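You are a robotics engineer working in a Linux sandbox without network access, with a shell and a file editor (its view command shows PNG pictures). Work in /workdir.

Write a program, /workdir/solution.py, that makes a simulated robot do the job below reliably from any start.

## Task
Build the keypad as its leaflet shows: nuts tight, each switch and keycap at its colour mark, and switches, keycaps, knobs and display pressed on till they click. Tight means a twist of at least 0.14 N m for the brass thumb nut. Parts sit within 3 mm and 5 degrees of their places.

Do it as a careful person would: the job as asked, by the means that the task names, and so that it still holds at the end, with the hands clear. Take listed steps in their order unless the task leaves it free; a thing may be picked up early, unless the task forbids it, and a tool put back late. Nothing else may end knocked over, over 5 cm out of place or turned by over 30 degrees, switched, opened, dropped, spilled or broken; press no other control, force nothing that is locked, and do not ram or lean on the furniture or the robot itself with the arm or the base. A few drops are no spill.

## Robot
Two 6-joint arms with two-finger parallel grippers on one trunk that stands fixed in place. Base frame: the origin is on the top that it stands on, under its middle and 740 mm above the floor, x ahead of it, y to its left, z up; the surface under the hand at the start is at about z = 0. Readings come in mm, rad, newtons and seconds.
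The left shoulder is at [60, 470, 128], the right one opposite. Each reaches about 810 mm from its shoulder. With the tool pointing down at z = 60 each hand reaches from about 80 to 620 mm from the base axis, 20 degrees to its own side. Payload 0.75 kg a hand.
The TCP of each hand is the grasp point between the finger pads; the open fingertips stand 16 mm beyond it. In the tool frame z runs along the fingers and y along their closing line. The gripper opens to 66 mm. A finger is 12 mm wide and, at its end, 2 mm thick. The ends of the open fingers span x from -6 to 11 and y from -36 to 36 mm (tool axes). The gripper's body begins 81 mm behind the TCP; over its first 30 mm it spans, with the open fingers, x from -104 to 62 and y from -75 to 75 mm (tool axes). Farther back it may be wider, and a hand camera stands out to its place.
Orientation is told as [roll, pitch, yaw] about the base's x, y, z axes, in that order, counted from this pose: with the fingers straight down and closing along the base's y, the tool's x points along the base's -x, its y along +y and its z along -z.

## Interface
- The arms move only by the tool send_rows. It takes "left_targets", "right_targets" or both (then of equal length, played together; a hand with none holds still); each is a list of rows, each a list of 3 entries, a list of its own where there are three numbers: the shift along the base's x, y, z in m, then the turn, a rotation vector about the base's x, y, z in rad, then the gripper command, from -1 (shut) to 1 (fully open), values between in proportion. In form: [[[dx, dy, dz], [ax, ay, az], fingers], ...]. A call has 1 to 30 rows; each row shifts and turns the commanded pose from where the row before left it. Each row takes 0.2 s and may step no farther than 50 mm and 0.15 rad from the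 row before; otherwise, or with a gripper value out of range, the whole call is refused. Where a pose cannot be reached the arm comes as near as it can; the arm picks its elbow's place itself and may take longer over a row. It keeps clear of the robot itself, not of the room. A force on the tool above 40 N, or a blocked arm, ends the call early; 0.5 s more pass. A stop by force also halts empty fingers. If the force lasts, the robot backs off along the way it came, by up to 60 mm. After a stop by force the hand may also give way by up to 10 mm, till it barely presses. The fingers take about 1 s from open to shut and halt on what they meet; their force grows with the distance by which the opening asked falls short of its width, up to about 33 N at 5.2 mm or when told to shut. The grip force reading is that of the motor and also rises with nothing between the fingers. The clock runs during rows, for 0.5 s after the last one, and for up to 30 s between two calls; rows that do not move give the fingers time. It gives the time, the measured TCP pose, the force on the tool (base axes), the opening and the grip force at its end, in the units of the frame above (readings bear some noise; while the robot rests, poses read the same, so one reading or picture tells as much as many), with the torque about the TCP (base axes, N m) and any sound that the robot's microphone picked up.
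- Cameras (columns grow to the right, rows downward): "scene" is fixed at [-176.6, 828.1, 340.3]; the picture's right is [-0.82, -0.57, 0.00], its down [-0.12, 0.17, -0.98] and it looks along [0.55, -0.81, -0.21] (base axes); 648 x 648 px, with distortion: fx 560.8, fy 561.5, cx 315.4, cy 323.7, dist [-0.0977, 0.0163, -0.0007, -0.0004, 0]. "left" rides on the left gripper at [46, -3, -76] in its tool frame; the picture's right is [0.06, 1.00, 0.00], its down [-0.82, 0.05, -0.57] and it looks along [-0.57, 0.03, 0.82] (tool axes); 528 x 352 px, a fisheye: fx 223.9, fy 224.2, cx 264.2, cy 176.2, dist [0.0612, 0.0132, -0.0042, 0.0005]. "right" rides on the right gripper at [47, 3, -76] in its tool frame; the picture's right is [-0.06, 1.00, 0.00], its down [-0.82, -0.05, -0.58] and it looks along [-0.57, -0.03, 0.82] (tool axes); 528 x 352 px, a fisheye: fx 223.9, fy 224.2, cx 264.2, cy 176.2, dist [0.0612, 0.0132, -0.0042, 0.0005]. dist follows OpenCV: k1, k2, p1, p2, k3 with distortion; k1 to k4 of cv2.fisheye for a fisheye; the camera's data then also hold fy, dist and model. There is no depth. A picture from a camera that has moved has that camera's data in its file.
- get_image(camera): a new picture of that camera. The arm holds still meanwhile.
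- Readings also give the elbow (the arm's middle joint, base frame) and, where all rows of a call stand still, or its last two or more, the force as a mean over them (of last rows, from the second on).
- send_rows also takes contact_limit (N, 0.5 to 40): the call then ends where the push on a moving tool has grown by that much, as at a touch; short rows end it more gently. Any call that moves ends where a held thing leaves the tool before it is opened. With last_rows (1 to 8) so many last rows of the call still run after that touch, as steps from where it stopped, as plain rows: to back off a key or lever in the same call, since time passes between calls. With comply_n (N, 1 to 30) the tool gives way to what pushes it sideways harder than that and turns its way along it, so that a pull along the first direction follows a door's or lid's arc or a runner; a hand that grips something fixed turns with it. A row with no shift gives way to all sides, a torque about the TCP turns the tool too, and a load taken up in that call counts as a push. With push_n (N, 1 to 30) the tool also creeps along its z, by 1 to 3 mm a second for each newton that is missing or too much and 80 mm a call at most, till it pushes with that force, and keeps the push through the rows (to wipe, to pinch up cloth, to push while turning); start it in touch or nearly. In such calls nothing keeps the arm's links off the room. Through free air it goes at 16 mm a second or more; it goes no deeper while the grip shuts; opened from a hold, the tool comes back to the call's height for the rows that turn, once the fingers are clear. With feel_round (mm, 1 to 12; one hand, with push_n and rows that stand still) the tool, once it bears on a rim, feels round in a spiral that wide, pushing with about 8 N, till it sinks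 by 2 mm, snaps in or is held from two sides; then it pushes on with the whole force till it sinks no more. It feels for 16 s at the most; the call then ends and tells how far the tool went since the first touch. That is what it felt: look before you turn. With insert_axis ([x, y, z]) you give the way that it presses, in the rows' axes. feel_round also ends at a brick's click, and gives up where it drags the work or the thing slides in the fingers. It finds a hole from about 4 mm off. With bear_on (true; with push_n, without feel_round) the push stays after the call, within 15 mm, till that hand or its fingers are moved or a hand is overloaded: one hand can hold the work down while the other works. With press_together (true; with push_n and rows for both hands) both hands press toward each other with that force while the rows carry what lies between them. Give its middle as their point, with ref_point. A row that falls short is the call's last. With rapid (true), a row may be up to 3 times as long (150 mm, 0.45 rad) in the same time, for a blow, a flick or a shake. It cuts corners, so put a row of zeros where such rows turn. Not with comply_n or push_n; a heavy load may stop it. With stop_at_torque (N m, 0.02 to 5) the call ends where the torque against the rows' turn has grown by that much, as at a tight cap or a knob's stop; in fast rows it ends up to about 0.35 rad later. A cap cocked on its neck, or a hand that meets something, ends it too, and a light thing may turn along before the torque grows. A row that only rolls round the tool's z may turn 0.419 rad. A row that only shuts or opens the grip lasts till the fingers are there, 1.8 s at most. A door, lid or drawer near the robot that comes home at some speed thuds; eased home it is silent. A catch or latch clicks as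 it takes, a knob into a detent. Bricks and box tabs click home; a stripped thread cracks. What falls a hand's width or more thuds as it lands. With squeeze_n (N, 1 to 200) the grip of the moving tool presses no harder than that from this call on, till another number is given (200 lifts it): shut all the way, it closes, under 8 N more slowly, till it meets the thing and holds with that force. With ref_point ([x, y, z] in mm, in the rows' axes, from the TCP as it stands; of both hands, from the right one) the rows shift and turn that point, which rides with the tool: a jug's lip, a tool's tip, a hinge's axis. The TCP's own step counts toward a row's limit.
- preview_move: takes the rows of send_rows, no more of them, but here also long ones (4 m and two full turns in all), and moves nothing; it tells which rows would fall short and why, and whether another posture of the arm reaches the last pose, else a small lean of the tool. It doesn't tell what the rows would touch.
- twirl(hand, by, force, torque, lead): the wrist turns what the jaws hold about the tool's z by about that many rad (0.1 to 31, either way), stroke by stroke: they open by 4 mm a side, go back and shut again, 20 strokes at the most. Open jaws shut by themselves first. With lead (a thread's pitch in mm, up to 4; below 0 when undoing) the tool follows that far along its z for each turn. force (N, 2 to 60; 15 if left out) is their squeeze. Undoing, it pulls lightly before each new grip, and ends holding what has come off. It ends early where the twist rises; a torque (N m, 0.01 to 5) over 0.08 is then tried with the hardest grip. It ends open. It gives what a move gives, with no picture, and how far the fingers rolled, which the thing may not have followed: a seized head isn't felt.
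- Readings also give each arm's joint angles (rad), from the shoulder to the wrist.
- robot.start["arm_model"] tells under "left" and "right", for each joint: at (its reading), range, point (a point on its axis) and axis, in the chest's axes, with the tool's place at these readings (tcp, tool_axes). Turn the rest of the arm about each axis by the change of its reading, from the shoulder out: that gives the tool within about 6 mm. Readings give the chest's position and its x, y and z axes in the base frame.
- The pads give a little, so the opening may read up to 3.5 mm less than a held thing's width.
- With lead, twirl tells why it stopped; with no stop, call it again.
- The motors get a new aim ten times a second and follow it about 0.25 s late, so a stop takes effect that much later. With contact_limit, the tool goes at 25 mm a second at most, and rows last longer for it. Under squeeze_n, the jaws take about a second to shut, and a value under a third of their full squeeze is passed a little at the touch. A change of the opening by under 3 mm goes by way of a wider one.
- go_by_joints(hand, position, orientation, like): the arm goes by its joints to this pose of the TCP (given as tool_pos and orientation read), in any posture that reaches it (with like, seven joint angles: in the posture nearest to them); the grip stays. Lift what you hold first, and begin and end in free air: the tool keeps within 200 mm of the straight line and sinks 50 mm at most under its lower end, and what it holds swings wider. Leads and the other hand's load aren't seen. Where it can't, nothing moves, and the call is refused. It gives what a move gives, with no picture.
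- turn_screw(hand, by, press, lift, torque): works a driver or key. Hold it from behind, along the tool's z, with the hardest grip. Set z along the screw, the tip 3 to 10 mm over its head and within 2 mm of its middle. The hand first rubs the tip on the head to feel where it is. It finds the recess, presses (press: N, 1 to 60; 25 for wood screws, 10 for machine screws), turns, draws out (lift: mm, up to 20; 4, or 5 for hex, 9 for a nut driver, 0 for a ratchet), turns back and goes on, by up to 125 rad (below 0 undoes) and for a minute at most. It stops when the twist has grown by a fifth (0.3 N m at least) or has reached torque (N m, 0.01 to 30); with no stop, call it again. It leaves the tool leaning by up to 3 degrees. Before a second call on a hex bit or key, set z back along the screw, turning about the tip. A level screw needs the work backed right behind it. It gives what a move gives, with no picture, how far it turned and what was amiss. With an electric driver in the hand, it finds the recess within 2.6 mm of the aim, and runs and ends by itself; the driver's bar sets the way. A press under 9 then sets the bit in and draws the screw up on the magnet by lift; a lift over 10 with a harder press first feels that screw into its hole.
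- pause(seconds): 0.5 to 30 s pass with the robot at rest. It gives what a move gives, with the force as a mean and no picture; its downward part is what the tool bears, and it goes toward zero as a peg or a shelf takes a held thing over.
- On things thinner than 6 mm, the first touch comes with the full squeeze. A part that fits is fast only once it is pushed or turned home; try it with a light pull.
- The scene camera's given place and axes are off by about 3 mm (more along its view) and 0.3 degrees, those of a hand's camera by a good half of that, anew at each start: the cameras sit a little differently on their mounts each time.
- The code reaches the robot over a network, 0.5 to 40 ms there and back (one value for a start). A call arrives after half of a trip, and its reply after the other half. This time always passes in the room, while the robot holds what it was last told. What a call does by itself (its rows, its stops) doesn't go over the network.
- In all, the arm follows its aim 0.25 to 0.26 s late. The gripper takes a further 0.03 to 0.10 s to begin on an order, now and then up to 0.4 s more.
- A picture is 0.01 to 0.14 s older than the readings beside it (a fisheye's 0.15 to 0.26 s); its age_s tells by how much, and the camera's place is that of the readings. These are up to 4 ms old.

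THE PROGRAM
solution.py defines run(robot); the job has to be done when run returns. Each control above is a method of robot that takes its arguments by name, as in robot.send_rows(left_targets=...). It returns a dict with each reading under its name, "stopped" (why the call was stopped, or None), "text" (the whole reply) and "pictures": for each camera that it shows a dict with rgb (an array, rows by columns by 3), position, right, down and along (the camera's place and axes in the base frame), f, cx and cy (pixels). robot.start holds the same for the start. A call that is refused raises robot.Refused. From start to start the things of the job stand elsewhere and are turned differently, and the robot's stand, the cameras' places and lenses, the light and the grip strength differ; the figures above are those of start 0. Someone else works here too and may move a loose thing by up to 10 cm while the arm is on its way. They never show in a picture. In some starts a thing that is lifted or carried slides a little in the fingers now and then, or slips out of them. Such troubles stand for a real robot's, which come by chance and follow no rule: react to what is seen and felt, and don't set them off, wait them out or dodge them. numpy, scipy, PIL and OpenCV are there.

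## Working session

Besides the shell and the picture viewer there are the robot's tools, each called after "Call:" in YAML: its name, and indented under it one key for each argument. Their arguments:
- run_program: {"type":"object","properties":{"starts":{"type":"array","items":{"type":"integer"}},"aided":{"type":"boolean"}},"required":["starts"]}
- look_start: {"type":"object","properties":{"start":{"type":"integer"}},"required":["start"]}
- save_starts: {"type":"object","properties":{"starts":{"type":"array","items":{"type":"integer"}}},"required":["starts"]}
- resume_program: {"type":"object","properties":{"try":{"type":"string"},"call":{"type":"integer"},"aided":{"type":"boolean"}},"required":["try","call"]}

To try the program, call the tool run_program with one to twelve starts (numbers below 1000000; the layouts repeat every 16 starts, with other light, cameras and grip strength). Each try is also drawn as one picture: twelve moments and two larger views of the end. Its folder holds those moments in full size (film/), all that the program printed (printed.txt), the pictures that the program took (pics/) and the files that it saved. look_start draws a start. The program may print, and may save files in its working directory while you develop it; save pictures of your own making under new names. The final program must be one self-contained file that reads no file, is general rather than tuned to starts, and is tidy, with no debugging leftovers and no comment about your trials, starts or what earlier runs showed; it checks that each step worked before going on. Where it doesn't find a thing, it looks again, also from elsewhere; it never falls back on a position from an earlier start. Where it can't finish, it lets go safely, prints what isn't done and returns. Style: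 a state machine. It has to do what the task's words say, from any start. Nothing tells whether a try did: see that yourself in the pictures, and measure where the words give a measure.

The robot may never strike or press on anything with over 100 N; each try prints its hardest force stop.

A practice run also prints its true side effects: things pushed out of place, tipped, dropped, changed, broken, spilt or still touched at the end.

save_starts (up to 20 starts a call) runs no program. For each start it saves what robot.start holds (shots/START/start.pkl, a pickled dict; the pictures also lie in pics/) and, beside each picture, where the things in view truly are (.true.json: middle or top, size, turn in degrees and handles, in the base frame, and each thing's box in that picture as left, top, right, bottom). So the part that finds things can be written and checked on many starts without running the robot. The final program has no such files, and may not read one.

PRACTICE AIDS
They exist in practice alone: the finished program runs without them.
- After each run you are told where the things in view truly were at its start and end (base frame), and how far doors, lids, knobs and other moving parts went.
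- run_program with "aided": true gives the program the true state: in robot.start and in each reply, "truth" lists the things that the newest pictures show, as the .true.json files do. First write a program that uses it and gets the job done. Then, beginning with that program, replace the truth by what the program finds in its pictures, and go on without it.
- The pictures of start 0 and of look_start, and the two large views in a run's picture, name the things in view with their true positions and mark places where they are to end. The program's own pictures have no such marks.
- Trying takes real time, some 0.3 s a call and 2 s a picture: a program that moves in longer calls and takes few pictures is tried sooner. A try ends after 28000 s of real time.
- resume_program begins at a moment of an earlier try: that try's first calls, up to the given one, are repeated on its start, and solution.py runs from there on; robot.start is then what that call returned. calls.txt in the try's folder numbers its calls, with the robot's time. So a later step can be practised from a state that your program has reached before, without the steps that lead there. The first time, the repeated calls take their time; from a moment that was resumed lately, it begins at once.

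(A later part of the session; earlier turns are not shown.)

Call:
run_program:
  starts: [96,97,98,99,100,101,102,104,107,108,109,126]
  aided: true

```text
start 96: the program ran to its end; ended at 3087 s after 1722 calls; force stops 0; side effects: none; picture: runs/032_start96/film.png
truly, at the start (base frame, mm): keypad case middle [257.0, 10.0, 20.0], turned -90.0 degrees; keypad circuit board middle [464.0, 153.0, 17.0], turned 87.0 degrees; damper frame middle [329.0, 290.0, 22.0], turned -90.0 degrees; switch plate middle [392.0, 290.0, 21.0], turned -90.0 degrees; brass thumb nut middle [365.0, -165.0, 15.0], turned -90.0 degrees; brass thumb nut middle [365.0, -217.0, 15.0], turned -90.0 degrees; red key switch middle [136.0, -331.0, 7.0], turned -86.0 degrees; brown key switch middle [165.0, -148.0, 7.0], turned -1.0 degrees; blue key switch middle [208.0, -363.0, 15.0], turned -7.0 degrees; white key switch middle [222.0, -270.0, 15.0], turned -177.0 degrees; green key switch middle [253.0, -343.0, 15.0], turned -90.0 degrees; yellow key switch middle [124.0, -172.0, 7.0], turned -45.0 degrees; red keycap middle [284.0, -199.0, 13.0], turned 176.0 degrees; brown keycap middle [296.0, -340.0, 13.0], turned -124.0 degrees; blue keycap middle [307.0, -250.0, 13.0], turned -90.0 degrees; white keycap middle [323.0, -445.0, 5.0], turned 9.0 degrees
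truly, at the end (base frame, mm): keypad case middle [297.0, -38.0, 20.0], turned -41.0 degrees; keypad circuit board middle [297.0, -39.0, 29.0], turned -41.0 degrees; damper frame middle [288.0, -50.0, 23.0], turned -41.0 degrees; switch plate middle [288.0, -50.0, 26.0], turned -41.0 degrees; brass thumb nut middle [345.0, -99.0, 33.0], turned -28.0 degrees; brass thumb nut middle [230.0, 0.0, 33.0], turned 147.0 degrees; red key switch middle [252.0, -18.0, 29.0], turned -41.0 degrees; brown key switch middle [267.0, -31.0, 29.0], turned -41.0 degrees; blue key switch middle [281.0, -43.0, 29.0], turned 49.0 degrees; white key switch middle [296.0, -55.0, 29.0], turned 139.0 degrees; green key switch middle [310.0, -68.0, 29.0], turned -131.0 degrees; yellow key switch middle [324.0, -80.0, 29.0], turned -131.0 degrees; red keycap middle [252.0, -18.0, 38.0], turned -41.0 degrees; brown keycap middle [267.0, -31.0, 38.0], turned -41.0 degrees; blue keycap middle [281.0, -43.0, 38.0], turned 50.0 degrees; white keycap middle [296.0, -55.0, 38.0], turned 138.0 degrees

start 97: the program ran to its end; ended at 2202 s after 1101 calls; force stops 0; side effects: none; picture: runs/032_start97/film.png
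truly, at the start (base frame, mm): keypad case middle [347.0, -48.0, 20.0], turned -7.0 degrees; keypad circuit board middle [250.0, 273.0, 29.0], turned -90.0 degrees; damper frame middle [331.0, 273.0, 22.0], turned -90.0 degrees; switch plate middle [394.0, 273.0, 21.0], turned -90.0 degrees; brass thumb nut middle [432.0, -207.0, 15.0], turned 145.0 degrees; brass thumb nut middle [388.0, -248.0, 15.0], turned 25.0 degrees; red key switch middle [276.0, -328.0, 15.0], turned 142.0 degrees; brown key switch middle [237.0, -167.0, 15.0], turned 10.0 degrees; blue key switch middle [96.0, -301.0, 7.0], turned -165.0 degrees; white key switch middle [215.0, -279.0, 15.0], turned -101.0 degrees; green key switch middle [99.0, -360.0, 7.0], turned 45.0 degrees; yellow key switch middle [207.0, -200.0, 15.0], turned -48.0 degrees; red keycap middle [323.0, -228.0, 13.0], turned 2.0 degrees; brown keycap middle [309.0, -364.0, 13.0], turned -90.0 degrees; blue keycap middle [309.0, -267.0, 13.0], turned -90.0 degrees; white keycap middle [355.0, -489.0, 5.0], turned 80.0 degrees
truly, at the end (base frame, mm): keypad case middle [312.0, -25.0, 20.0], turned -29.0 degrees; keypad circuit board middle [311.0, -26.0, 29.0], turned -29.0 degrees; damper frame middle [305.0, -37.0, 23.0], turned -29.0 degrees; switch plate middle [305.0, -38.0, 26.0], turned -29.0 degrees; brass thumb nut middle [371.0, -75.0, 33.0], turned 153.0 degrees; brass thumb nut middle [238.0, -1.0, 33.0], turned -82.0 degrees; red key switch middle [264.0, -14.0, 29.0], turned -119.0 degrees; brown key switch middle [280.0, -23.0, 29.0], turned 151.0 degrees; blue key switch middle [297.0, -33.0, 29.0], turned -30.0 degrees; white key switch middle [313.0, -42.0, 29.0], turned 151.0 degrees; green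 key switch middle [96.0, -377.0, 7.0], turned 79.0 degrees; yellow key switch middle [347.0, -61.0, 29.0], turned -120.0 degrees; red keycap middle [264.0, -14.0, 38.0], turned 151.0 degrees; brown keycap middle [280.0, -23.0, 38.0], turned 60.0 degrees; blue keycap middle [297.0, -33.0, 38.0], turned 60.0 degrees; white keycap middle [313.0, -42.0, 38.0], turned 60.0 degrees

start 98: the program ran to its end; ended at 1805 s after 943 calls; force stops 0; side effects: none; picture: runs/032_start98/film.png
truly, at the start (base frame, mm): keypad case middle [275.0, 1.0, 20.0], turned -88.0 degrees; keypad circuit board middle [256.0, 281.0, 29.0], turned -88.0 degrees; damper frame middle [337.0, 284.0, 22.0], turned -88.0 degrees; switch plate middle [401.0, 286.0, 21.0], turned -88.0 degrees; brass thumb nut middle [405.0, -168.0, 15.0], turned 97.0 degrees; brass thumb nut middle [391.0, -222.0, 15.0], turned -88.0 degrees; red key switch middle [229.0, -314.0, 15.0], turned 103.0 degrees; brown key switch middle [176.0, -125.0, 7.0], turned 34.0 degrees; blue key switch middle [41.0, -315.0, 7.0], turned -144.0 degrees; white key switch middle [87.0, -187.0, 7.0], turned -8.0 degrees; green key switch middle [284.0, -352.0, 15.0], turned -88.0 degrees; yellow key switch middle [198.0, -198.0, 7.0], turned 116.0 degrees; red keycap middle [320.0, -170.0, 13.0], turned -101.0 degrees; brown keycap middle [338.0, -354.0, 13.0], turned -88.0 degrees; blue keycap middle [301.0, -269.0, 13.0], turned -39.0 degrees; white keycap middle [215.0, -483.0, 5.0], turned -72.0 degrees
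truly, at the end (base frame, mm): keypad case middle [323.0, -16.0, 20.0], turned -34.0 degrees; keypad circuit board middle [322.0, -17.0, 29.0], turned -34.0 degrees; switch plate middle [314.0, -28.0, 25.0], turned -34.0 degrees; brass thumb nut middle [377.0, -71.0, 33.0], turned 159.0 degrees; brass thumb nut middle [251.0, 14.0, 33.0], turned 153.0 degrees; red key switch middle [274.0, -1.0, 29.0], turned -124.0 degrees; brown key switch middle [290.0, -12.0, 29.0], turned 146.0 degrees; red keycap middle [274.0, -1.0, 38.0], turned -34.0 degrees; brown keycap middle [290.0, -12.0, 38.0], turned 56.0 degrees; blue keycap middle [306.0, -22.0, 38.0], turned 56.0 degrees; white keycap middle [322.0, -33.0, 38.0], turned -124.0 degrees; green keycap middle [338.0, -44.0, 38.0], turned -34.0 degrees; yellow keycap middle [353.0, -54.0, 38.0], turned -125.0 degrees; encoder knob middle [416.0, -64.0, 36.0], turned 67.0 degrees; encoder knob middle [244.0, 53.0, 36.0], turned -123.0 degrees; display module middle [331.0, -4.0, 27.0], turned -34.0 degrees

start 99: the program ran to its end; ended at 3023 s after 1324 calls; force stops 0; side effects: none; picture: runs/032_start99/film.png
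truly, at the start (base frame, mm): keypad case middle [427.0, 59.0, 20.0], turned -77.0 degrees; keypad circuit board middle [248.0, 290.0, 29.0], turned -90.0 degrees; damper frame middle [329.0, 290.0, 22.0], turned -90.0 degrees; switch plate middle [392.0, 290.0, 21.0], turned -90.0 degrees; brass thumb nut middle [388.0, -111.0, 15.0], turned 173.0 degrees; brass thumb nut middle [431.0, -200.0, 15.0], turned 64.0 degrees; red key switch middle [267.0, -272.0, 15.0], turned -69.0 degrees; brown key switch middle [234.0, -145.0, 15.0], turned -156.0 degrees; blue key switch middle [253.0, -390.0, 15.0], turned -90.0 degrees; white key switch middle [220.0, -242.0, 15.0], turned -159.0 degrees; green key switch middle [186.0, -335.0, 15.0], turned 176.0 degrees; yellow key switch middle [245.0, -190.0, 15.0], turned 17.0 degrees; red keycap middle [307.0, -201.0, 13.0], turned -90.0 degrees; brown keycap middle [331.0, -355.0, 13.0], turned -91.0 degrees; blue keycap middle [307.0, -250.0, 13.0], turned -90.0 degrees; white keycap middle [288.0, -424.0, 11.0], turned 165.0 degrees
truly, at the end (base frame, mm): keypad case middle [319.0, -10.0, 20.0], turned -28.0 degrees; keypad circuit board middle [318.0, -11.0, 29.0], turned -28.0 degrees; damper frame middle [312.0, -23.0, 23.0], turned -28.0 degrees; switch plate middle [311.0, -24.0, 26.0], turned -28.0 degrees; brass thumb nut middle [354.0, -173.0, 15.0], turned 179.0 degrees; brass thumb nut middle [379.0, -59.0, 33.0], turned 106.0 degrees; red key switch middle [270.0, -1.0, 29.0], turned -118.0 degrees; brown key switch middle [285.0, -12.0, 30.0], turned -30.0 degrees; blue key switch middle [322.0, -29.0, 33.0], turned -39.0 degrees; white key switch middle [220.0, -242.0, 15.0], turned -159.0 degrees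; green key switch middle [186.0, -335.0, 15.0], turned 176.0 degrees; yellow key switch middle [245.0, -190.0, 15.0], turned 17.0 degrees; red keycap middle [307.0, -201.0, 13.0], turned -90.0 degrees; brown keycap middle [331.0, -355.0, 13.0], turned -91.0 degrees; blue keycap middle [307.0, -250.0, 13.0], turned -90.0 degrees; white keycap middle [288.0, -424.0, 11.0], turned 165.0 degrees

start 100: the program ran to its end; ended at 2558 s after 1272 calls; force stops 1, the hardest at 41 N; side effects: none; picture: runs/032_start100/film.png
truly, at the start (base frame, mm): keypad case middle [289.0, 9.0, 19.0], turned -5.0 degrees; keypad circuit board middle [279.0, 287.0, 29.0], turned -92.0 degrees; damper frame middle [360.0, 284.0, 22.0], turned -92.0 degrees; switch plate middle [423.0, 282.0, 21.0], turned -92.0 degrees; brass thumb nut middle [417.0, -147.0, 15.0], turned 44.0 degrees; brass thumb nut middle [377.0, -224.0, 15.0], turned -92.0 degrees; red key switch middle [235.0, -301.0, 15.0], turned -6.0 degrees; brown key switch middle [221.0, -156.0, 15.0], turned -142.0 degrees; blue key switch middle [212.0, -400.0, 15.0], turned -20.0 degrees; white key switch middle [180.0, -230.0, 7.0], turned -12.0 degrees; green key switch middle [184.0, -349.0, 8.0], turned 97.0 degrees; yellow key switch middle [203.0, -194.0, 15.0], turned -149.0 degrees; red keycap middle [320.0, -206.0, 13.0], turned -92.0 degrees; brown keycap middle [314.0, -352.0, 13.0], turned -92.0 degrees; blue keycap middle [318.0, -255.0, 13.0], turned -92.0 degrees; white keycap middle [277.0, -382.0, 13.0], turned -102.0 degrees
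truly, at the end (base frame, mm): keypad case middle [328.0, -62.0, 20.0], turned -44.0 degrees; keypad circuit board middle [326.0, -64.0, 29.0], turned -44.0 degrees; switch plate middle [318.0, -74.0, 26.0], turned -44.0 degrees; brass thumb nut middle [372.0, -126.0, 33.0], turned -32.0 degrees; brass thumb nut middle [377.0, -224.0, 15.0], turned -92.0 degrees; red keycap middle [284.0, -40.0, 38.0], turned 46.0 degrees; blue keycap middle [311.0, -67.0, 38.0], turned 46.0 degrees; encoder knob middle [260.0, 18.0, 36.0], turned 42.0 degrees; encoder knob middle [411.0, -125.0, 36.0], turned -90.0 degrees; red trackball ball middle [257.0, 535.0, 24.0], turned 6.0 degrees; small white dish middle [257.0, 535.0, 10.0], turned 6.0 degrees; mailer leaflet middle [639.0, 440.0, 133.0], turned -90.0 degrees; trackball leaflet middle [639.0, -420.0, 133.0], turned -90.0 degrees; blue test plug middle [408.0, 745.0, 6.0], turned -90.0 degrees; blue test lead middle [310.0, 787.0, 3.0]; grey work board middle [356.0, 4.0, 10.0], turned -92.0 degrees

start 101: the program ran to its end; ended at 2033 s after 1045 calls; force stops 0; side effects: none; picture: runs/032_start101/film.png
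truly, at the start (base frame, mm): keypad case middle [231.0, -15.0, 20.0], turned 152.0 degrees; keypad circuit board middle [198.0, 290.0, 29.0], turned -90.0 degrees; damper frame middle [279.0, 290.0, 22.0], turned -90.0 degrees; switch plate middle [342.0, 290.0, 21.0], turned -90.0 degrees; brass thumb nut middle [360.0, -168.0, 15.0], turned -109.0 degrees; brass thumb nut middle [411.0, -218.0, 15.0], turned -177.0 degrees; red key switch middle [203.0, -296.0, 15.0], turned -90.0 degrees; brown key switch middle [203.0, -155.0, 15.0], turned -90.0 degrees; blue key switch middle [221.0, -399.0, 15.0], turned 47.0 degrees; white key switch middle [180.0, -265.0, 15.0], turned 8.0 degrees; green key switch middle [195.0, -350.0, 15.0], turned 177.0 degrees; yellow key switch middle [238.0, -185.0, 15.0], turned -106.0 degrees; red keycap middle [298.0, -181.0, 13.0], turned 71.0 degrees; brown keycap middle [257.0, -347.0, 13.0], turned -90.0 degrees; blue keycap middle [257.0, -250.0, 13.0], turned -90.0 degrees; white keycap middle [285.0, -430.0, 9.0], turned -57.0 degrees
truly, at the end (base frame, mm): keypad case middle [286.0, -17.0, 20.0], turned 135.0 degrees; keypad circuit board middle [288.0, -14.0, 29.0], turned 135.0 degrees; switch plate middle [297.0, -5.0, 25.0], turned 135.0 degrees; brass thumb nut middle [350.0, -60.0, 33.0], turned -56.0 degrees; brass thumb nut middle [243.0, 48.0, 33.0], turned 51.0 degrees; brown key switch middle [317.0, -26.0, 29.0], turned -136.0 degrees; red keycap middle [330.0, -39.0, 38.0], turned -46.0 degrees; brown keycap middle [317.0, -26.0, 38.0], turned -135.0 degrees; blue keycap middle [303.0, -12.0, 38.0], turned -135.0 degrees; white keycap middle [290.0, 1.0, 38.0], turned -136.0 degrees; green keycap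 middle [277.0, 15.0, 38.0], turned 45.0 degrees; yellow keycap middle [263.0, 29.0, 38.0], turned 44.0 degrees; encoder knob middle [205.0, 50.0, 36.0], turned 154.0 degrees; encoder knob middle [351.0, -98.0, 36.0], turned 170.0 degrees; display module middle [276.0, -26.0, 26.0], turned 135.0 degrees; red trackball ball middle [253.0, 535.0, 24.0], turned -12.0 degrees

start 102: the program ran to its end; ended at 2495 s after 1213 calls; force stops 0; side effects: none; picture: runs/032_start102/film.png
truly, at the start (base frame, mm): keypad case middle [363.0, 10.0, 20.0], turned 3.0 degrees; keypad circuit board middle [457.0, 195.0, 17.0], turned -90.0 degrees; damper frame middle [329.0, 290.0, 22.0], turned -90.0 degrees; switch plate middle [392.0, 290.0, 21.0], turned -90.0 degrees; brass thumb nut middle [440.0, -109.0, 15.0], turned 88.0 degrees; brass thumb nut middle [366.0, -204.0, 15.0], turned -141.0 degrees; red key switch middle [242.0, -296.0, 15.0], turned -124.0 degrees; brown key switch middle [281.0, -137.0, 15.0], turned -156.0 degrees; blue key switch middle [236.0, -447.0, 7.0], turned 67.0 degrees; white key switch middle [278.0, -254.0, 15.0], turned -30.0 degrees; green key switch middle [253.0, -343.0, 15.0], turned -90.0 degrees; yellow key switch middle [253.0, -202.0, 15.0], turned -90.0 degrees; red keycap middle [307.0, -201.0, 13.0], turned -90.0 degrees; brown keycap middle [307.0, -347.0, 13.0], turned -90.0 degrees; blue keycap middle [339.0, -275.0, 13.0], turned 108.0 degrees; white keycap middle [307.0, -395.0, 13.0], turned -90.0 degrees
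truly, at the end (base frame, mm): keypad case middle [305.0, -4.0, 20.0], turned -26.0 degrees; keypad circuit board middle [304.0, -5.0, 29.0], turned -26.0 degrees; damper frame middle [298.0, -17.0, 23.0], turned -27.0 degrees; switch plate middle [298.0, -18.0, 26.0], turned -27.0 degrees; brass thumb nut middle [367.0, -51.0, 33.0], turned 107.0 degrees; brass thumb nut middle [230.0, 16.0, 33.0], turned 120.0 degrees; red key switch middle [256.0, 4.0, 29.0], turned -27.0 degrees; brown key switch middle [273.0, -5.0, 29.0], turned -26.0 degrees; blue key switch middle [290.0, -13.0, 29.0], turned 153.0 degrees; white key switch middle [307.0, -22.0, 29.0], turned -116.0 degrees; green key switch middle [324.0, -30.0, 29.0], turned -116.0 degrees; yellow key switch middle [341.0, -39.0, 29.0], turned -116.0 degrees; red keycap middle [256.0, 4.0, 38.0], turned 63.0 degrees; brown keycap middle [273.0, -5.0, 38.0], turned 63.0 degrees; blue keycap middle [290.0, -13.0, 38.0], turned -117.0 degrees; white keycap middle [307.0, -22.0, 38.0], turned 154.0 degrees

start 104: the program ran to its end; ended at 2014 s after 1036 calls; force stops 0; side effects: none; picture: runs/032_start104/film.png
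truly, at the start (base frame, mm): keypad case middle [411.0, 25.0, 20.0], turned 91.0 degrees; keypad circuit board middle [248.0, 290.0, 29.0], turned -90.0 degrees; damper frame middle [329.0, 290.0, 22.0], turned -90.0 degrees; switch plate middle [393.0, 290.0, 21.0], turned -90.0 degrees; brass thumb nut middle [412.0, -149.0, 15.0], turned -32.0 degrees; brass thumb nut middle [389.0, -231.0, 15.0], turned -108.0 degrees; red key switch middle [241.0, -309.0, 15.0], turned -72.0 degrees; brown key switch middle [157.0, -57.0, 7.0], turned -66.0 degrees; blue key switch middle [206.0, -442.0, 7.0], turned -85.0 degrees; white key switch middle [271.0, -253.0, 15.0], turned 30.0 degrees; green key switch middle [250.0, -389.0, 15.0], turned 136.0 degrees; yellow key switch middle [218.0, -160.0, 15.0], turned -57.0 degrees; red keycap middle [287.0, -189.0, 13.0], turned 65.0 degrees; brown keycap middle [307.0, -347.0, 13.0], turned -90.0 degrees; blue keycap middle [341.0, -247.0, 13.0], turned 102.0 degrees; white keycap middle [293.0, -419.0, 13.0], turned -55.0 degrees
truly, at the end (base frame, mm): keypad case middle [301.0, -21.0, 20.0], turned 147.0 degrees; keypad circuit board middle [302.0, -19.0, 29.0], turned 147.0 degrees; switch plate middle [309.0, -8.0, 26.0], turned 147.0 degrees; brass thumb nut middle [373.0, -50.0, 33.0], turned 34.0 degrees; brass thumb nut middle [245.0, 33.0, 33.0], turned 137.0 degrees; brown key switch middle [333.0, -24.0, 29.0], turned 147.0 degrees; yellow key switch middle [269.0, 18.0, 29.0], turned 57.0 degrees; red keycap middle [349.0, -34.0, 38.0], turned -33.0 degrees; brown keycap middle [333.0, -24.0, 38.0], turned -123.0 degrees; blue keycap middle [317.0, -13.0, 38.0], turned 58.0 degrees; white keycap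 middle [301.0, -3.0, 38.0], turned 57.0 degrees; green keycap middle [285.0, 7.0, 38.0], turned -33.0 degrees; yellow keycap middle [269.0, 18.0, 38.0], turned 57.0 degrees; encoder knob middle [382.0, -87.0, 36.0], turned 171.0 degrees; encoder knob middle [207.0, 26.0, 36.0], turned -33.0 degrees; display module middle [293.0, -32.0, 26.0], turned -33.0 degrees

start 107: the program ran to its end; ended at 2542 s after 1302 calls; force stops 1, the hardest at 40 N; side effects: none; picture: runs/032_start107/film.png
truly, at the start (base frame, mm): keypad case middle [402.0, -40.0, 20.0], turned -150.0 degrees; keypad circuit board middle [266.0, 287.0, 29.0], turned -90.0 degrees; damper frame middle [347.0, 287.0, 22.0], turned -90.0 degrees; switch plate middle [410.0, 287.0, 21.0], turned -90.0 degrees; brass thumb nut middle [384.0, -168.0, 15.0], turned -90.0 degrees; brass thumb nut middle [377.0, -229.0, 15.0], turned 76.0 degrees; red key switch middle [273.0, -299.0, 15.0], turned -90.0 degrees; brown key switch middle [100.0, -51.0, 7.0], turned -128.0 degrees; blue key switch middle [175.0, -382.0, 7.0], turned -3.0 degrees; white key switch middle [165.0, -185.0, 7.0], turned -78.0 degrees; green key switch middle [36.0, -263.0, 7.0], turned -17.0 degrees; yellow key switch middle [39.0, -140.0, 7.0], turned 6.0 degrees; red keycap middle [327.0, -205.0, 13.0], turned -90.0 degrees; brown keycap middle [307.0, -347.0, 13.0], turned 43.0 degrees; blue keycap middle [327.0, -253.0, 13.0], turned -90.0 degrees; white keycap middle [327.0, -399.0, 13.0], turned -90.0 degrees
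truly, at the end (base frame, mm): keypad case middle [325.0, -12.0, 20.0], turned 148.0 degrees; keypad circuit board middle [327.0, -11.0, 29.0], turned 148.0 degrees; switch plate middle [334.0, 2.0, 26.0], turned 148.0 degrees; brass thumb nut middle [398.0, -40.0, 33.0], turned -24.0 degrees; brass thumb nut middle [269.0, 41.0, 33.0], turned -35.0 degrees; brown key switch middle [357.0, -14.0, 29.0], turned -123.0 degrees; white key switch middle [325.0, 6.0, 29.0], turned -32.0 degrees; red keycap middle [374.0, -24.0, 38.0], turned -122.0 degrees; brown keycap middle [357.0, -14.0, 38.0], turned -33.0 degrees; blue keycap middle [341.0, -4.0, 38.0], turned -123.0 degrees; white keycap middle [325.0, 7.0, 38.0], turned 58.0 degrees; green keycap middle [309.0, 17.0, 38.0], turned 148.0 degrees; yellow keycap middle [293.0, 27.0, 38.0], turned 58.0 degrees; encoder knob middle [407.0, -78.0, 36.0], turned -32.0 degrees; encoder knob middle [231.0, 33.0, 36.0], turned 58.0 degrees; display module middle [318.0, -24.0, 26.0], turned -32.0 degrees

start 108: the program ran to its end; ended at 3040 s after 1444 calls; force stops 2, the hardest at 48 N; side effects: none; picture: runs/032_start108/film.png
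truly, at the start (base frame, mm): keypad case middle [374.0, 2.0, 20.0], turned -10.0 degrees; keypad circuit board middle [248.0, 290.0, 29.0], turned -90.0 degrees; damper frame middle [329.0, 290.0, 22.0], turned -90.0 degrees; switch plate middle [393.0, 290.0, 21.0], turned -90.0 degrees; brass thumb nut middle [394.0, -149.0, 15.0], turned -34.0 degrees; brass thumb nut middle [363.0, -194.0, 15.0], turned -101.0 degrees; red key switch middle [211.0, -283.0, 15.0], turned 177.0 degrees; brown key switch middle [203.0, -132.0, 15.0], turned 27.0 degrees; blue key switch middle [232.0, -419.0, 15.0], turned -116.0 degrees; white key switch middle [200.0, -250.0, 15.0], turned -24.0 degrees; green key switch middle [209.0, -337.0, 15.0], turned -139.0 degrees; yellow key switch middle [173.0, -176.0, 8.0], turned 6.0 degrees; red keycap middle [307.0, -201.0, 13.0], turned -90.0 degrees; brown keycap middle [310.0, -337.0, 13.0], turned -10.0 degrees; blue keycap middle [307.0, -250.0, 13.0], turned -90.0 degrees; white keycap middle [342.0, -442.0, 5.0], turned 149.0 degrees
truly, at the end (base frame, mm): keypad case middle [314.0, -1.0, 20.0], turned -32.0 degrees; keypad circuit board middle [314.0, -3.0, 29.0], turned -32.0 degrees; damper frame middle [306.0, -14.0, 23.0], turned -31.0 degrees; switch plate middle [305.0, -14.0, 26.0], turned -31.0 degrees; brass thumb nut middle [371.0, -54.0, 33.0], turned 30.0 degrees; brass thumb nut middle [242.0, 26.0, 33.0], turned 151.0 degrees; red key switch middle [265.0, 11.0, 29.0], turned -122.0 degrees; brown key switch middle [281.0, 1.0, 29.0], turned 148.0 degrees; yellow key switch middle [346.0, -39.0, 29.0], turned -32.0 degrees; red keycap middle [265.0, 11.0, 38.0], turned 58.0 degrees; brown keycap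 middle [281.0, 1.0, 38.0], turned -122.0 degrees; blue keycap middle [298.0, -9.0, 38.0], turned 58.0 degrees; white keycap middle [314.0, -19.0, 38.0], turned 58.0 degrees; green keycap middle [330.0, -29.0, 38.0], turned 59.0 degrees; yellow keycap middle [346.0, -39.0, 38.0], turned -122.0 degrees; encoder knob middle [413.0, -236.0, 16.0], turned 132.0 degrees

start 109: the program ran to its end; ended at 2779 s after 1363 calls; force stops 0; side effects: none; picture: runs/032_start109/film.png
truly, at the start (base frame, mm): keypad case middle [204.0, -45.0, 19.0], turned -180.0 degrees; keypad circuit board middle [248.0, 290.0, 29.0], turned -90.0 degrees; damper frame middle [329.0, 290.0, 22.0], turned -90.0 degrees; switch plate middle [392.0, 290.0, 21.0], turned -90.0 degrees; brass thumb nut middle [356.0, -130.0, 15.0], turned 153.0 degrees; brass thumb nut middle [365.0, -217.0, 15.0], turned -90.0 degrees; red key switch middle [169.0, -303.0, 8.0], turned 102.0 degrees; brown key switch middle [261.0, -134.0, 15.0], turned 170.0 degrees; blue key switch middle [148.0, -361.0, 7.0], turned -178.0 degrees; white key switch middle [232.0, -248.0, 15.0], turned 27.0 degrees; green key switch middle [228.0, -371.0, 15.0], turned 144.0 degrees; yellow key switch middle [186.0, -179.0, 15.0], turned 111.0 degrees; red keycap middle [307.0, -201.0, 13.0], turned -90.0 degrees; brown keycap middle [283.0, -332.0, 13.0], turned 89.0 degrees; blue keycap middle [307.0, -250.0, 13.0], turned -90.0 degrees; white keycap middle [205.0, -470.0, 5.0], turned -64.0 degrees
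truly, at the end (base frame, mm): keypad case middle [318.0, -1.0, 20.0], turned 153.0 degrees; keypad circuit board middle [319.0, 1.0, 29.0], turned 153.0 degrees; switch plate middle [326.0, 13.0, 26.0], turned 153.0 degrees; brass thumb nut middle [246.0, -202.0, 15.0], turned 108.0 degrees; brass thumb nut middle [365.0, -217.0, 15.0], turned -90.0 degrees; red key switch middle [368.0, -9.0, 29.0], turned 62.0 degrees; brown key switch middle [351.0, -1.0, 29.0], turned 63.0 degrees; yellow key switch middle [283.0, 34.0, 29.0], turned -117.0 degrees; red keycap middle [368.0, -9.0, 38.0], turned -117.0 degrees; brown keycap middle [351.0, -1.0, 38.0], turned 62.0 degrees; blue keycap middle [334.0, 8.0, 38.0], turned -118.0 degrees; white keycap middle [317.0, 17.0, 38.0], turned 62.0 degrees; green keycap middle [300.0, 25.0, 38.0], turned 63.0 degrees; yellow keycap middle [283.0, 34.0, 38.0], turned -117.0 degrees; encoder knob middle [405.0, -59.0, 36.0], turned 82.0 degrees; encoder knob middle [220.0, 36.0, 36.0], turned 8.0 degrees

start 126: the program ran to its end; ended at 3017 s after 1399 calls; force stops 0; side effects: none; picture: runs/032_start126/film.png
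truly, at the start (base frame, mm): keypad case middle [282.0, -21.0, 19.0], turned 172.0 degrees; keypad circuit board middle [151.0, 175.0, 9.0], turned -90.0 degrees; damper frame middle [329.0, 290.0, 22.0], turned -90.0 degrees; switch plate middle [392.0, 290.0, 21.0], turned -90.0 degrees; brass thumb nut middle [400.0, -176.0, 15.0], turned -178.0 degrees; brass thumb nut middle [365.0, -217.0, 15.0], turned -90.0 degrees; red key switch middle [256.0, -278.0, 15.0], turned 14.0 degrees; brown key switch middle [168.0, -155.0, 8.0], turned 125.0 degrees; blue key switch middle [268.0, -383.0, 15.0], turned -50.0 degrees; white key switch middle [223.0, -249.0, 15.0], turned 19.0 degrees; green key switch middle [122.0, -358.0, 7.0], turned 54.0 degrees; yellow key switch middle [177.0, -215.0, 7.0], turned 161.0 degrees; red keycap middle [327.0, -187.0, 13.0], turned -2.0 degrees; brown keycap middle [307.0, -347.0, 13.0], turned -90.0 degrees; blue keycap middle [307.0, -250.0, 13.0], turned -90.0 degrees; white keycap middle [333.0, -381.0, 13.0], turned -114.0 degrees
truly, at the end (base frame, mm): keypad case middle [318.0, -4.0, 20.0], turned 153.0 degrees; keypad circuit board middle [319.0, -2.0, 29.0], turned 154.0 degrees; damper frame middle [325.0, 9.0, 23.0], turned 154.0 degrees; switch plate middle [325.0, 10.0, 26.0], turned 153.0 degrees; brass thumb nut middle [257.0, 43.0, 33.0], turned 10.0 degrees; brass thumb nut middle [393.0, -25.0, 33.0], turned 9.0 degrees; brown key switch middle [355.0, 8.0, 33.0], turned -125.0 degrees; green key switch middle [299.0, 23.0, 29.0], turned -116.0 degrees; yellow key switch middle [282.0, 31.0, 29.0], turned 63.0 degrees; red keycap middle [367.0, -12.0, 38.0], turned -117.0 degrees; brown keycap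 middle [307.0, -347.0, 13.0], turned -90.0 degrees; blue keycap middle [333.0, 5.0, 38.0], turned -117.0 degrees; white keycap middle [316.0, 14.0, 38.0], turned -26.0 degrees; green keycap middle [299.0, -143.0, 13.0], turned -67.0 degrees; yellow keycap middle [310.0, -313.0, 13.0], turned 52.0 degrees; encoder knob middle [394.0, -314.0, 16.0], turned -172.0 degrees
```

```bash
cd /workdir; cat tmp/lg.py; for s in 96 97 98 99 100 101 102 104 107 108 109 126; do echo "== $s: $(grep -c TROUBLE runs/032_start$s/log.txt) troubles; $(tail -2 runs/032_start$s/log.txt | tr '\n' ' ')"; done
```

```text
import sys,glob,re
run=sys.argv[1]
for f in sorted(glob.glob(f'/workdir/runs/{run}_start*/log.txt'),key=lambda f:int(f.split('start')[1].split('/')[0])):
    L=open(f).read().split('\n');st=f.split('start')[1].split('/')[0];out=[];state='';n=0;tr=[]
    for l in L:
        m=re.match(r'(\w+) (.*) #(\d+) t=(\d+) cpu=(\d+) wall=(\d+)',l)
        if m: state,n,last=m[1],m[3],m
        if l.startswith('TROUBLE'): tr.append(f'#{n} {state}: {l[8:95]}')
        if l.startswith('DONE'): w=l.split();out+=[' '.join(w[1:-2])+':'+w[-1]] if w[-1]!='0' else []
        if l.startswith(('not done','Traceback')) or 'Error' in l or 'slipped' in l or 'pop' in l and l.startswith('  #'): tr.append(f'#{n} '+l[:150])
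    print(f'== {st}: done {sum(l.startswith("DONE") for l in L)} t={last[4]} cpu={last[5]} wall={last[6]} retries {out}')
    lim=int(sys.argv[2]) if len(sys.argv)>2 else 6
    for t in tr[:lim]+(['... %d'%len(tr)]+tr[-1:] if len(tr)>lim else []): print('    ',t)
== 96: 6 troubles; not done: a part that popped out and did not click again END t=3086 
== 97: 10 troubles; not done: green switch, green cap END t=2202 
== 98: 0 troubles; the keypad is built END t=1804 
== 99: 18 troubles; not done: brass nut, brown switch, blue switch, white switch, green switch, yellow switch, red cap, brown cap, blue cap, white cap, green cap, yellow cap, purple display, grey knob, grey knob END t=3023 
== 100: 0 troubles; not done: brass nut END t=2558 
== 101: 2 troubles; the keypad is built END t=2032 
== 102: 5 troubles; the keypad is built END t=2496 
== 104: 2 troubles; the keypad is built END t=2014 
== 107: 5 troubles; the keypad is built END t=2542 
== 108: 13 troubles; not done: grey knob, grey knob END t=3040 
== 109: 0 troubles; not done: brass nut, brass nut END t=2779 
== 126: 13 troubles; not done: brown switch, brown cap, green cap, yellow cap, purple display, grey knob, grey knob END t=3017 
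```

```bash
cd /workdir; for s in 96 97 98 99 100 101 102 104 107 108 109 126; do echo "== $s"; awk '/^[a-z_]+ .*#[0-9]+ t=/{st=$0; sub(/ cpu.*/,"",st)} /^TROUBLE/{m=$0; sub(/^TROUBLE /,"",m); print "  " st " :: " substr(m,1,90)}' runs/032_start$s/log.txt; done
```

```text
== 96
  check_hold red switch #535 t=1003 :: the right arm was stopped on its way: stopped in row 3 (right hand): the held thing left t
  check_hold white cap #881 t=1663 :: the right arm was stopped on its way: stopped in row 9 (right hand): the held thing left t
  align_part white cap #959 t=1839 :: the right arm was stopped on its way: stopped in row 13 (right hand): the held thing left 
  press_again red cap #1171 t=2182 :: the red cap popped out 
  press_again white cap #1309 t=2438 :: the white cap popped out 
  press_again green cap #1391 t=2558 :: the green cap popped out 
== 97
  find_part blue switch #485 t=933 :: the blue switch is not where it had been 
  pick_part green switch #572 t=1095 :: the green switch is no longer in the hand 
  lose_part green switch #587 t=1120 :: the right arm was stopped on its way: stopped in row 26 (right hand): the arm was blocked 
  find_part green switch #598 t=1139 :: the green switch had to be searched for anew 
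  find_part green switch #641 t=1237 :: the green switch had to be searched for anew 
  find_part green switch #676 t=1326 :: the right arm was stopped on its way: out of reach 
  find_part green switch #682 t=1338 :: the green switch had to be searched for anew 
  find_part green switch #717 t=1420 :: the right arm was stopped on its way: out of reach 
  find_part green switch #723 t=1432 :: the green switch had to be searched for anew 
  find_part green switch #767 t=1526 :: the green switch had to be searched for anew 
== 98
== 99
  check_hold brass nut #325 t=634 :: the right arm was stopped on its way: stopped in row 9 (right hand): the held thing left t
  set_part_down brass nut #561 t=1189 :: the right arm was stopped on its way: stopped in row 9 (right hand): the held thing left t
  align_part red switch #686 t=1447 :: the right arm was stopped on its way: stopped in row 6 (right hand): the held thing left t
  align_part brown switch #804 t=1720 :: the right arm was stopped on its way: stopped in row 10 (right hand): the held thing left 
  find_part brown switch #823 t=1775 :: the brown switch had to be searched for anew 
  find_part brown switch #857 t=1862 :: the brown switch had to be searched for anew 
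  find_part brown switch #891 t=1938 :: the brown switch had to be searched for anew 
  find_part brown switch #925 t=2016 :: the brown switch had to be searched for anew 
  find_part brown switch #975 t=2139 :: the brown switch had to be searched for anew 
  find_part brown switch #1021 t=2253 :: the brown switch had to be searched for anew 
  find_part brown switch #1077 t=2399 :: the brown switch had to be searched for anew 
  find_part brown switch #1117 t=2490 :: the brown switch had to be searched for anew 
  align_part blue switch #1167 t=2609 :: the right arm was stopped on its way: stopped in row 13 (right hand): the held thing left 
  pick_part blue switch #1188 t=2675 :: the fingers missed the blue switch 
  find_part blue switch #1202 t=2714 :: the blue switch is not where it had been 
  find_part blue switch #1219 t=2776 :: the blue switch had to be searched for anew 
  find_part blue switch #1253 t=2862 :: the blue switch had to be searched for anew 
  find_part blue switch #1287 t=2940 :: the blue switch had to be searched for anew 
== 100
== 101
  align_part brass nut #351 t=683 :: the case was not where it had been 
  find_part yellow switch #673 t=1276 :: the yellow switch is not where it had been 
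== 102
  lay_board circuit board #162 t=327 :: the left arm was stopped on its way: stopped in row 10 (left hand): the held thing left th
  check_hold brass nut #306 t=615 :: the right arm was stopped on its way: stopped in row 8 (right hand): the held thing left t
  check_hold blue switch #584 t=1169 :: the right arm was stopped on its way: stopped in row 16 (right hand): the held thing left 
  check_hold blue switch #608 t=1223 :: the right arm was stopped on its way: stopped in row 18 (right hand): the held thing left 
  align_part white cap #934 t=1915 :: the right arm was stopped on its way: stopped in row 5 (right hand): the held thing left t
== 104
  pick_part green switch #661 t=1290 :: the green switch has moved 
  find_part green switch #667 t=1302 :: the green switch is not where it had been 
== 107
  find_board circuit board #202 t=406 :: the case was not where it had been 
  tighten_nut brass nut #375 t=752 :: the nut is not tight yet 
  press_part blue switch #725 t=1392 :: the blue switch did not go in 
  pick_part white switch #763 t=1470 :: the white switch is no longer in the hand 
  check_hold white switch #794 t=1531 :: the right arm was stopped on its way: stopped in row 5 (right hand): the held thing left t
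== 108
  lay_board circuit board #136 t=278 :: the left arm was stopped on its way: stopped in row 9 (left hand): the held thing left the
  lay_board circuit board #152 t=307 :: the circuit board did not go over the studs 
  lay_board circuit board #197 t=381 :: the left arm was stopped on its way: stopped in row 7 (left hand): the held thing left the
  lay_board damper #249 t=477 :: the case was not where it had been 
  check_hold red switch #559 t=1066 :: the right arm was stopped on its way: stopped in row 20 (right hand): the held thing left 
  find_part red switch #578 t=1135 :: the red switch had to be searched for anew 
  find_part red switch #622 t=1250 :: the red switch had to be searched for anew 
  check_hold blue switch #800 t=1650 :: the right arm was stopped on its way: stopped in row 12 (right hand): the held thing left 
  find_part blue switch #816 t=1687 :: the blue switch had to be searched for anew 
  pick_part blue switch #856 t=1788 :: the blue switch is no longer in the hand 
  pick_part blue switch #883 t=1861 :: the right arm was stopped on its way: stopped in row 3 (right hand): the force on the tool
  check_hold brown cap #1166 t=2475 :: the right arm was stopped on its way: stopped in row 20 (right hand): the held thing left 
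  check_hold white cap #1280 t=2712 :: the right arm was stopped on its way: stopped in row 12 (right hand): the held thing left 
== 109
== 126
  align_part brass nut #347 t=675 :: the case was not where it had been 
  align_part red switch #489 t=922 :: the right arm was stopped on its way: stopped in row 4 (right hand): the held thing left t
  align_part brown switch #643 t=1298 :: the right arm was stopped on its way: stopped in row 4 (right hand): the held thing left t
  find_part brown switch #687 t=1424 :: the brown switch had to be searched for anew 
  find_part brown switch #726 t=1515 :: the brown switch had to be searched for anew 
  find_part brown switch #765 t=1608 :: the brown switch had to be searched for anew 
  find_part brown switch #804 t=1699 :: the brown switch had to be searched for anew 
  find_part brown switch #843 t=1794 :: the brown switch had to be searched for anew 
  find_part brown switch #882 t=1888 :: the brown switch had to be searched for anew 
  find_part brown switch #921 t=1983 :: the brown switch had to be searched for anew 
  check_hold green switch #1060 t=2274 :: the right arm was stopped on its way: stopped in row 18 (right hand): the held thing left 
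  check_hold green switch #1081 t=2324 :: the right arm was stopped on its way: stopped in row 10 (right hand): the held thing left 
  align_part red cap #1223 t=2637 :: the right arm was stopped on its way: stopped in row 9 (right hand): the held thing left t
```

```bash
cd /workdir; cat tmp/f.sh; grep -n "brass nut" runs/032_start109/log.txt | head -8; awk '/^find_part brass nut/{c++} c>=1 && c<=3' runs/032_start109/log.txt | grep -v "^    land" | cut -c1-200 | head -70
```

```text
f () 
{ 
    awk -v a=$2 -v b=$3 '/^[a-z_]+ .* #[0-9]+ t=/{match($0,/#[0-9]+/);n=substr($0,RSTART+1,RLENGTH-1)+0} n>=a&&n<=b' runs/$1/log.txt | grep -v "^trouble in\|^recover\|preview_move" | cut -c1-${4:-170}
}
95:find_part brass nut #211 t=404 cpu=62 wall=722
97:pick_part brass nut #215 t=414 cpu=67 wall=742
104:set_part_down brass nut #224 t=436 cpu=70 wall=772
111:find_part brass nut #236 t=461 cpu=73 wall=813
113:pick_part brass nut #240 t=471 cpu=78 wall=828
122:set_part_down brass nut #255 t=504 cpu=81 wall=859
129:find_part brass nut #268 t=530 cpu=84 wall=893
131:pick_part brass nut #272 t=539 cpu=89 wall=908
find_part brass nut #211 t=404 cpu=62 wall=722
  inspect ('nut', 'brass') [ 363. -131.   17.] [213, 215] {'nutbra': 0.87} [ 363.3 -129.4   23.3] [167.8   2.5   2.6]
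pick_part brass nut #215 t=414 cpu=67 wall=742
  grip cost 2.89 direct False gap 34.302231959039275 [ 362.2 -136.    29.1] [  0.  -37.5  81.3]
  pre #217 [ 362.9 -129.7   24.4] [177.5 -10.3 -98.5] 0.77
  pre #219 [ 362.9 -129.9   24.3] [176.9  -8.6 -98.8] 0.75
  shut 18.1 off [-0.06 -0.65 -0.9   0.   -0.01 -0.  ]
set_part_down brass nut #224 t=436 cpu=70 wall=772
  hold #226 loose [ -0.1  -0.3   0.4  -0.  -10.   -0.1] 0.29 taken [-0.1 -0.6  0. ] 0.28 at [-1.6 -0.6  8.1]
    gain -0.01
  set down [ 266.6 -202.6   19.7] [180.  -81.2 180. ] tool [ 269.5 -202.    27.4] [ 0.  31.5  0. ]
    felt after 8.0 lost 2.0 push 4.2
  awkward 0.00 goal None None
find_part brass nut #236 t=461 cpu=73 wall=813
  inspect ('nut', 'brass') [ 260. -199.   17.] [238, 240] {'nutbra': 0.87} [ 253.1 -199.6   16.7] [90.5 17.7 92.6]
pick_part brass nut #240 t=471 cpu=78 wall=828
  grip cost 1.67 direct False gap 34.302231959039275 [ 269.3 -198.9   27.4] [-0.  30.4  2.5]
  pre #243 [ 252.7 -200.1   17.1] [95.3 83.  97.1] 0.68
  pre #245 [ 252.7 -200.    16.9] [89.1 75.3 90.2] 0.64
  shut 18.1 off [ 0.38  2.    0.16 -0.01  0.    0.  ]
set_part_down brass nut #255 t=504 cpu=81 wall=859
  hold #257 loose [-0.4 -0.3  0.7  0.  -1.4 -0.1] 0.53 taken [ 0.1 -0.3  0. ] 0.53 at [ 9.6 -0.3 16.6]
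    gain -0.01
  set down [ 254.  -202.3    9.3] [ 0.  14.2  0. ] tool [ 248.8 -202.    27.8] [  0.  -45.8   0. ]
    felt after 10.0 lost 2.5 push 8.3
  awkward 0.00 goal None None
find_part brass nut #268 t=530 cpu=84 wall=893
  inspect ('nut', 'brass') [ 253. -203.   17.] [270, 272] {'nutbra': 1.01} [ 252.7 -202.7   23. ] [178.6  -0.5  -3.2]
pick_part brass nut #272 t=539 cpu=89 wall=908
  grip cost 3.24 direct False gap 34.302231959039275 [ 254.2 -208.1   27.3] [ -0.  -38.5 105.2]
  pre #274 [ 252.9 -202.9   24.3] [176.7  -1.4 -76.5] 0.78
  pre #276 [ 252.8 -202.7   24.5] [176.5  -4.1 -76.4] 0.72
  shut 18.3 off [-0.44 -0.26 -0.74  0.    0.   -0.  ]
set_part_down brass nut #280 t=560 cpu=91 wall=928
  hold #283 loose [-1.9 -0.2  3.2 -0.  -6.3  0. ] 0.36 taken [-0.6 -0.2  0. ] 0.39 at [-1.7 -0.2  7.5]
    gain 0.02
  set down [ 267.  -202.2   21.4] [180.  -71.7 180. ] tool [ 269.5 -202.    28.7] [ 0.  31.5  0. ]
    felt after 7.5 lost 2.5 push 5.3
  awkward 0.00 goal None None
```

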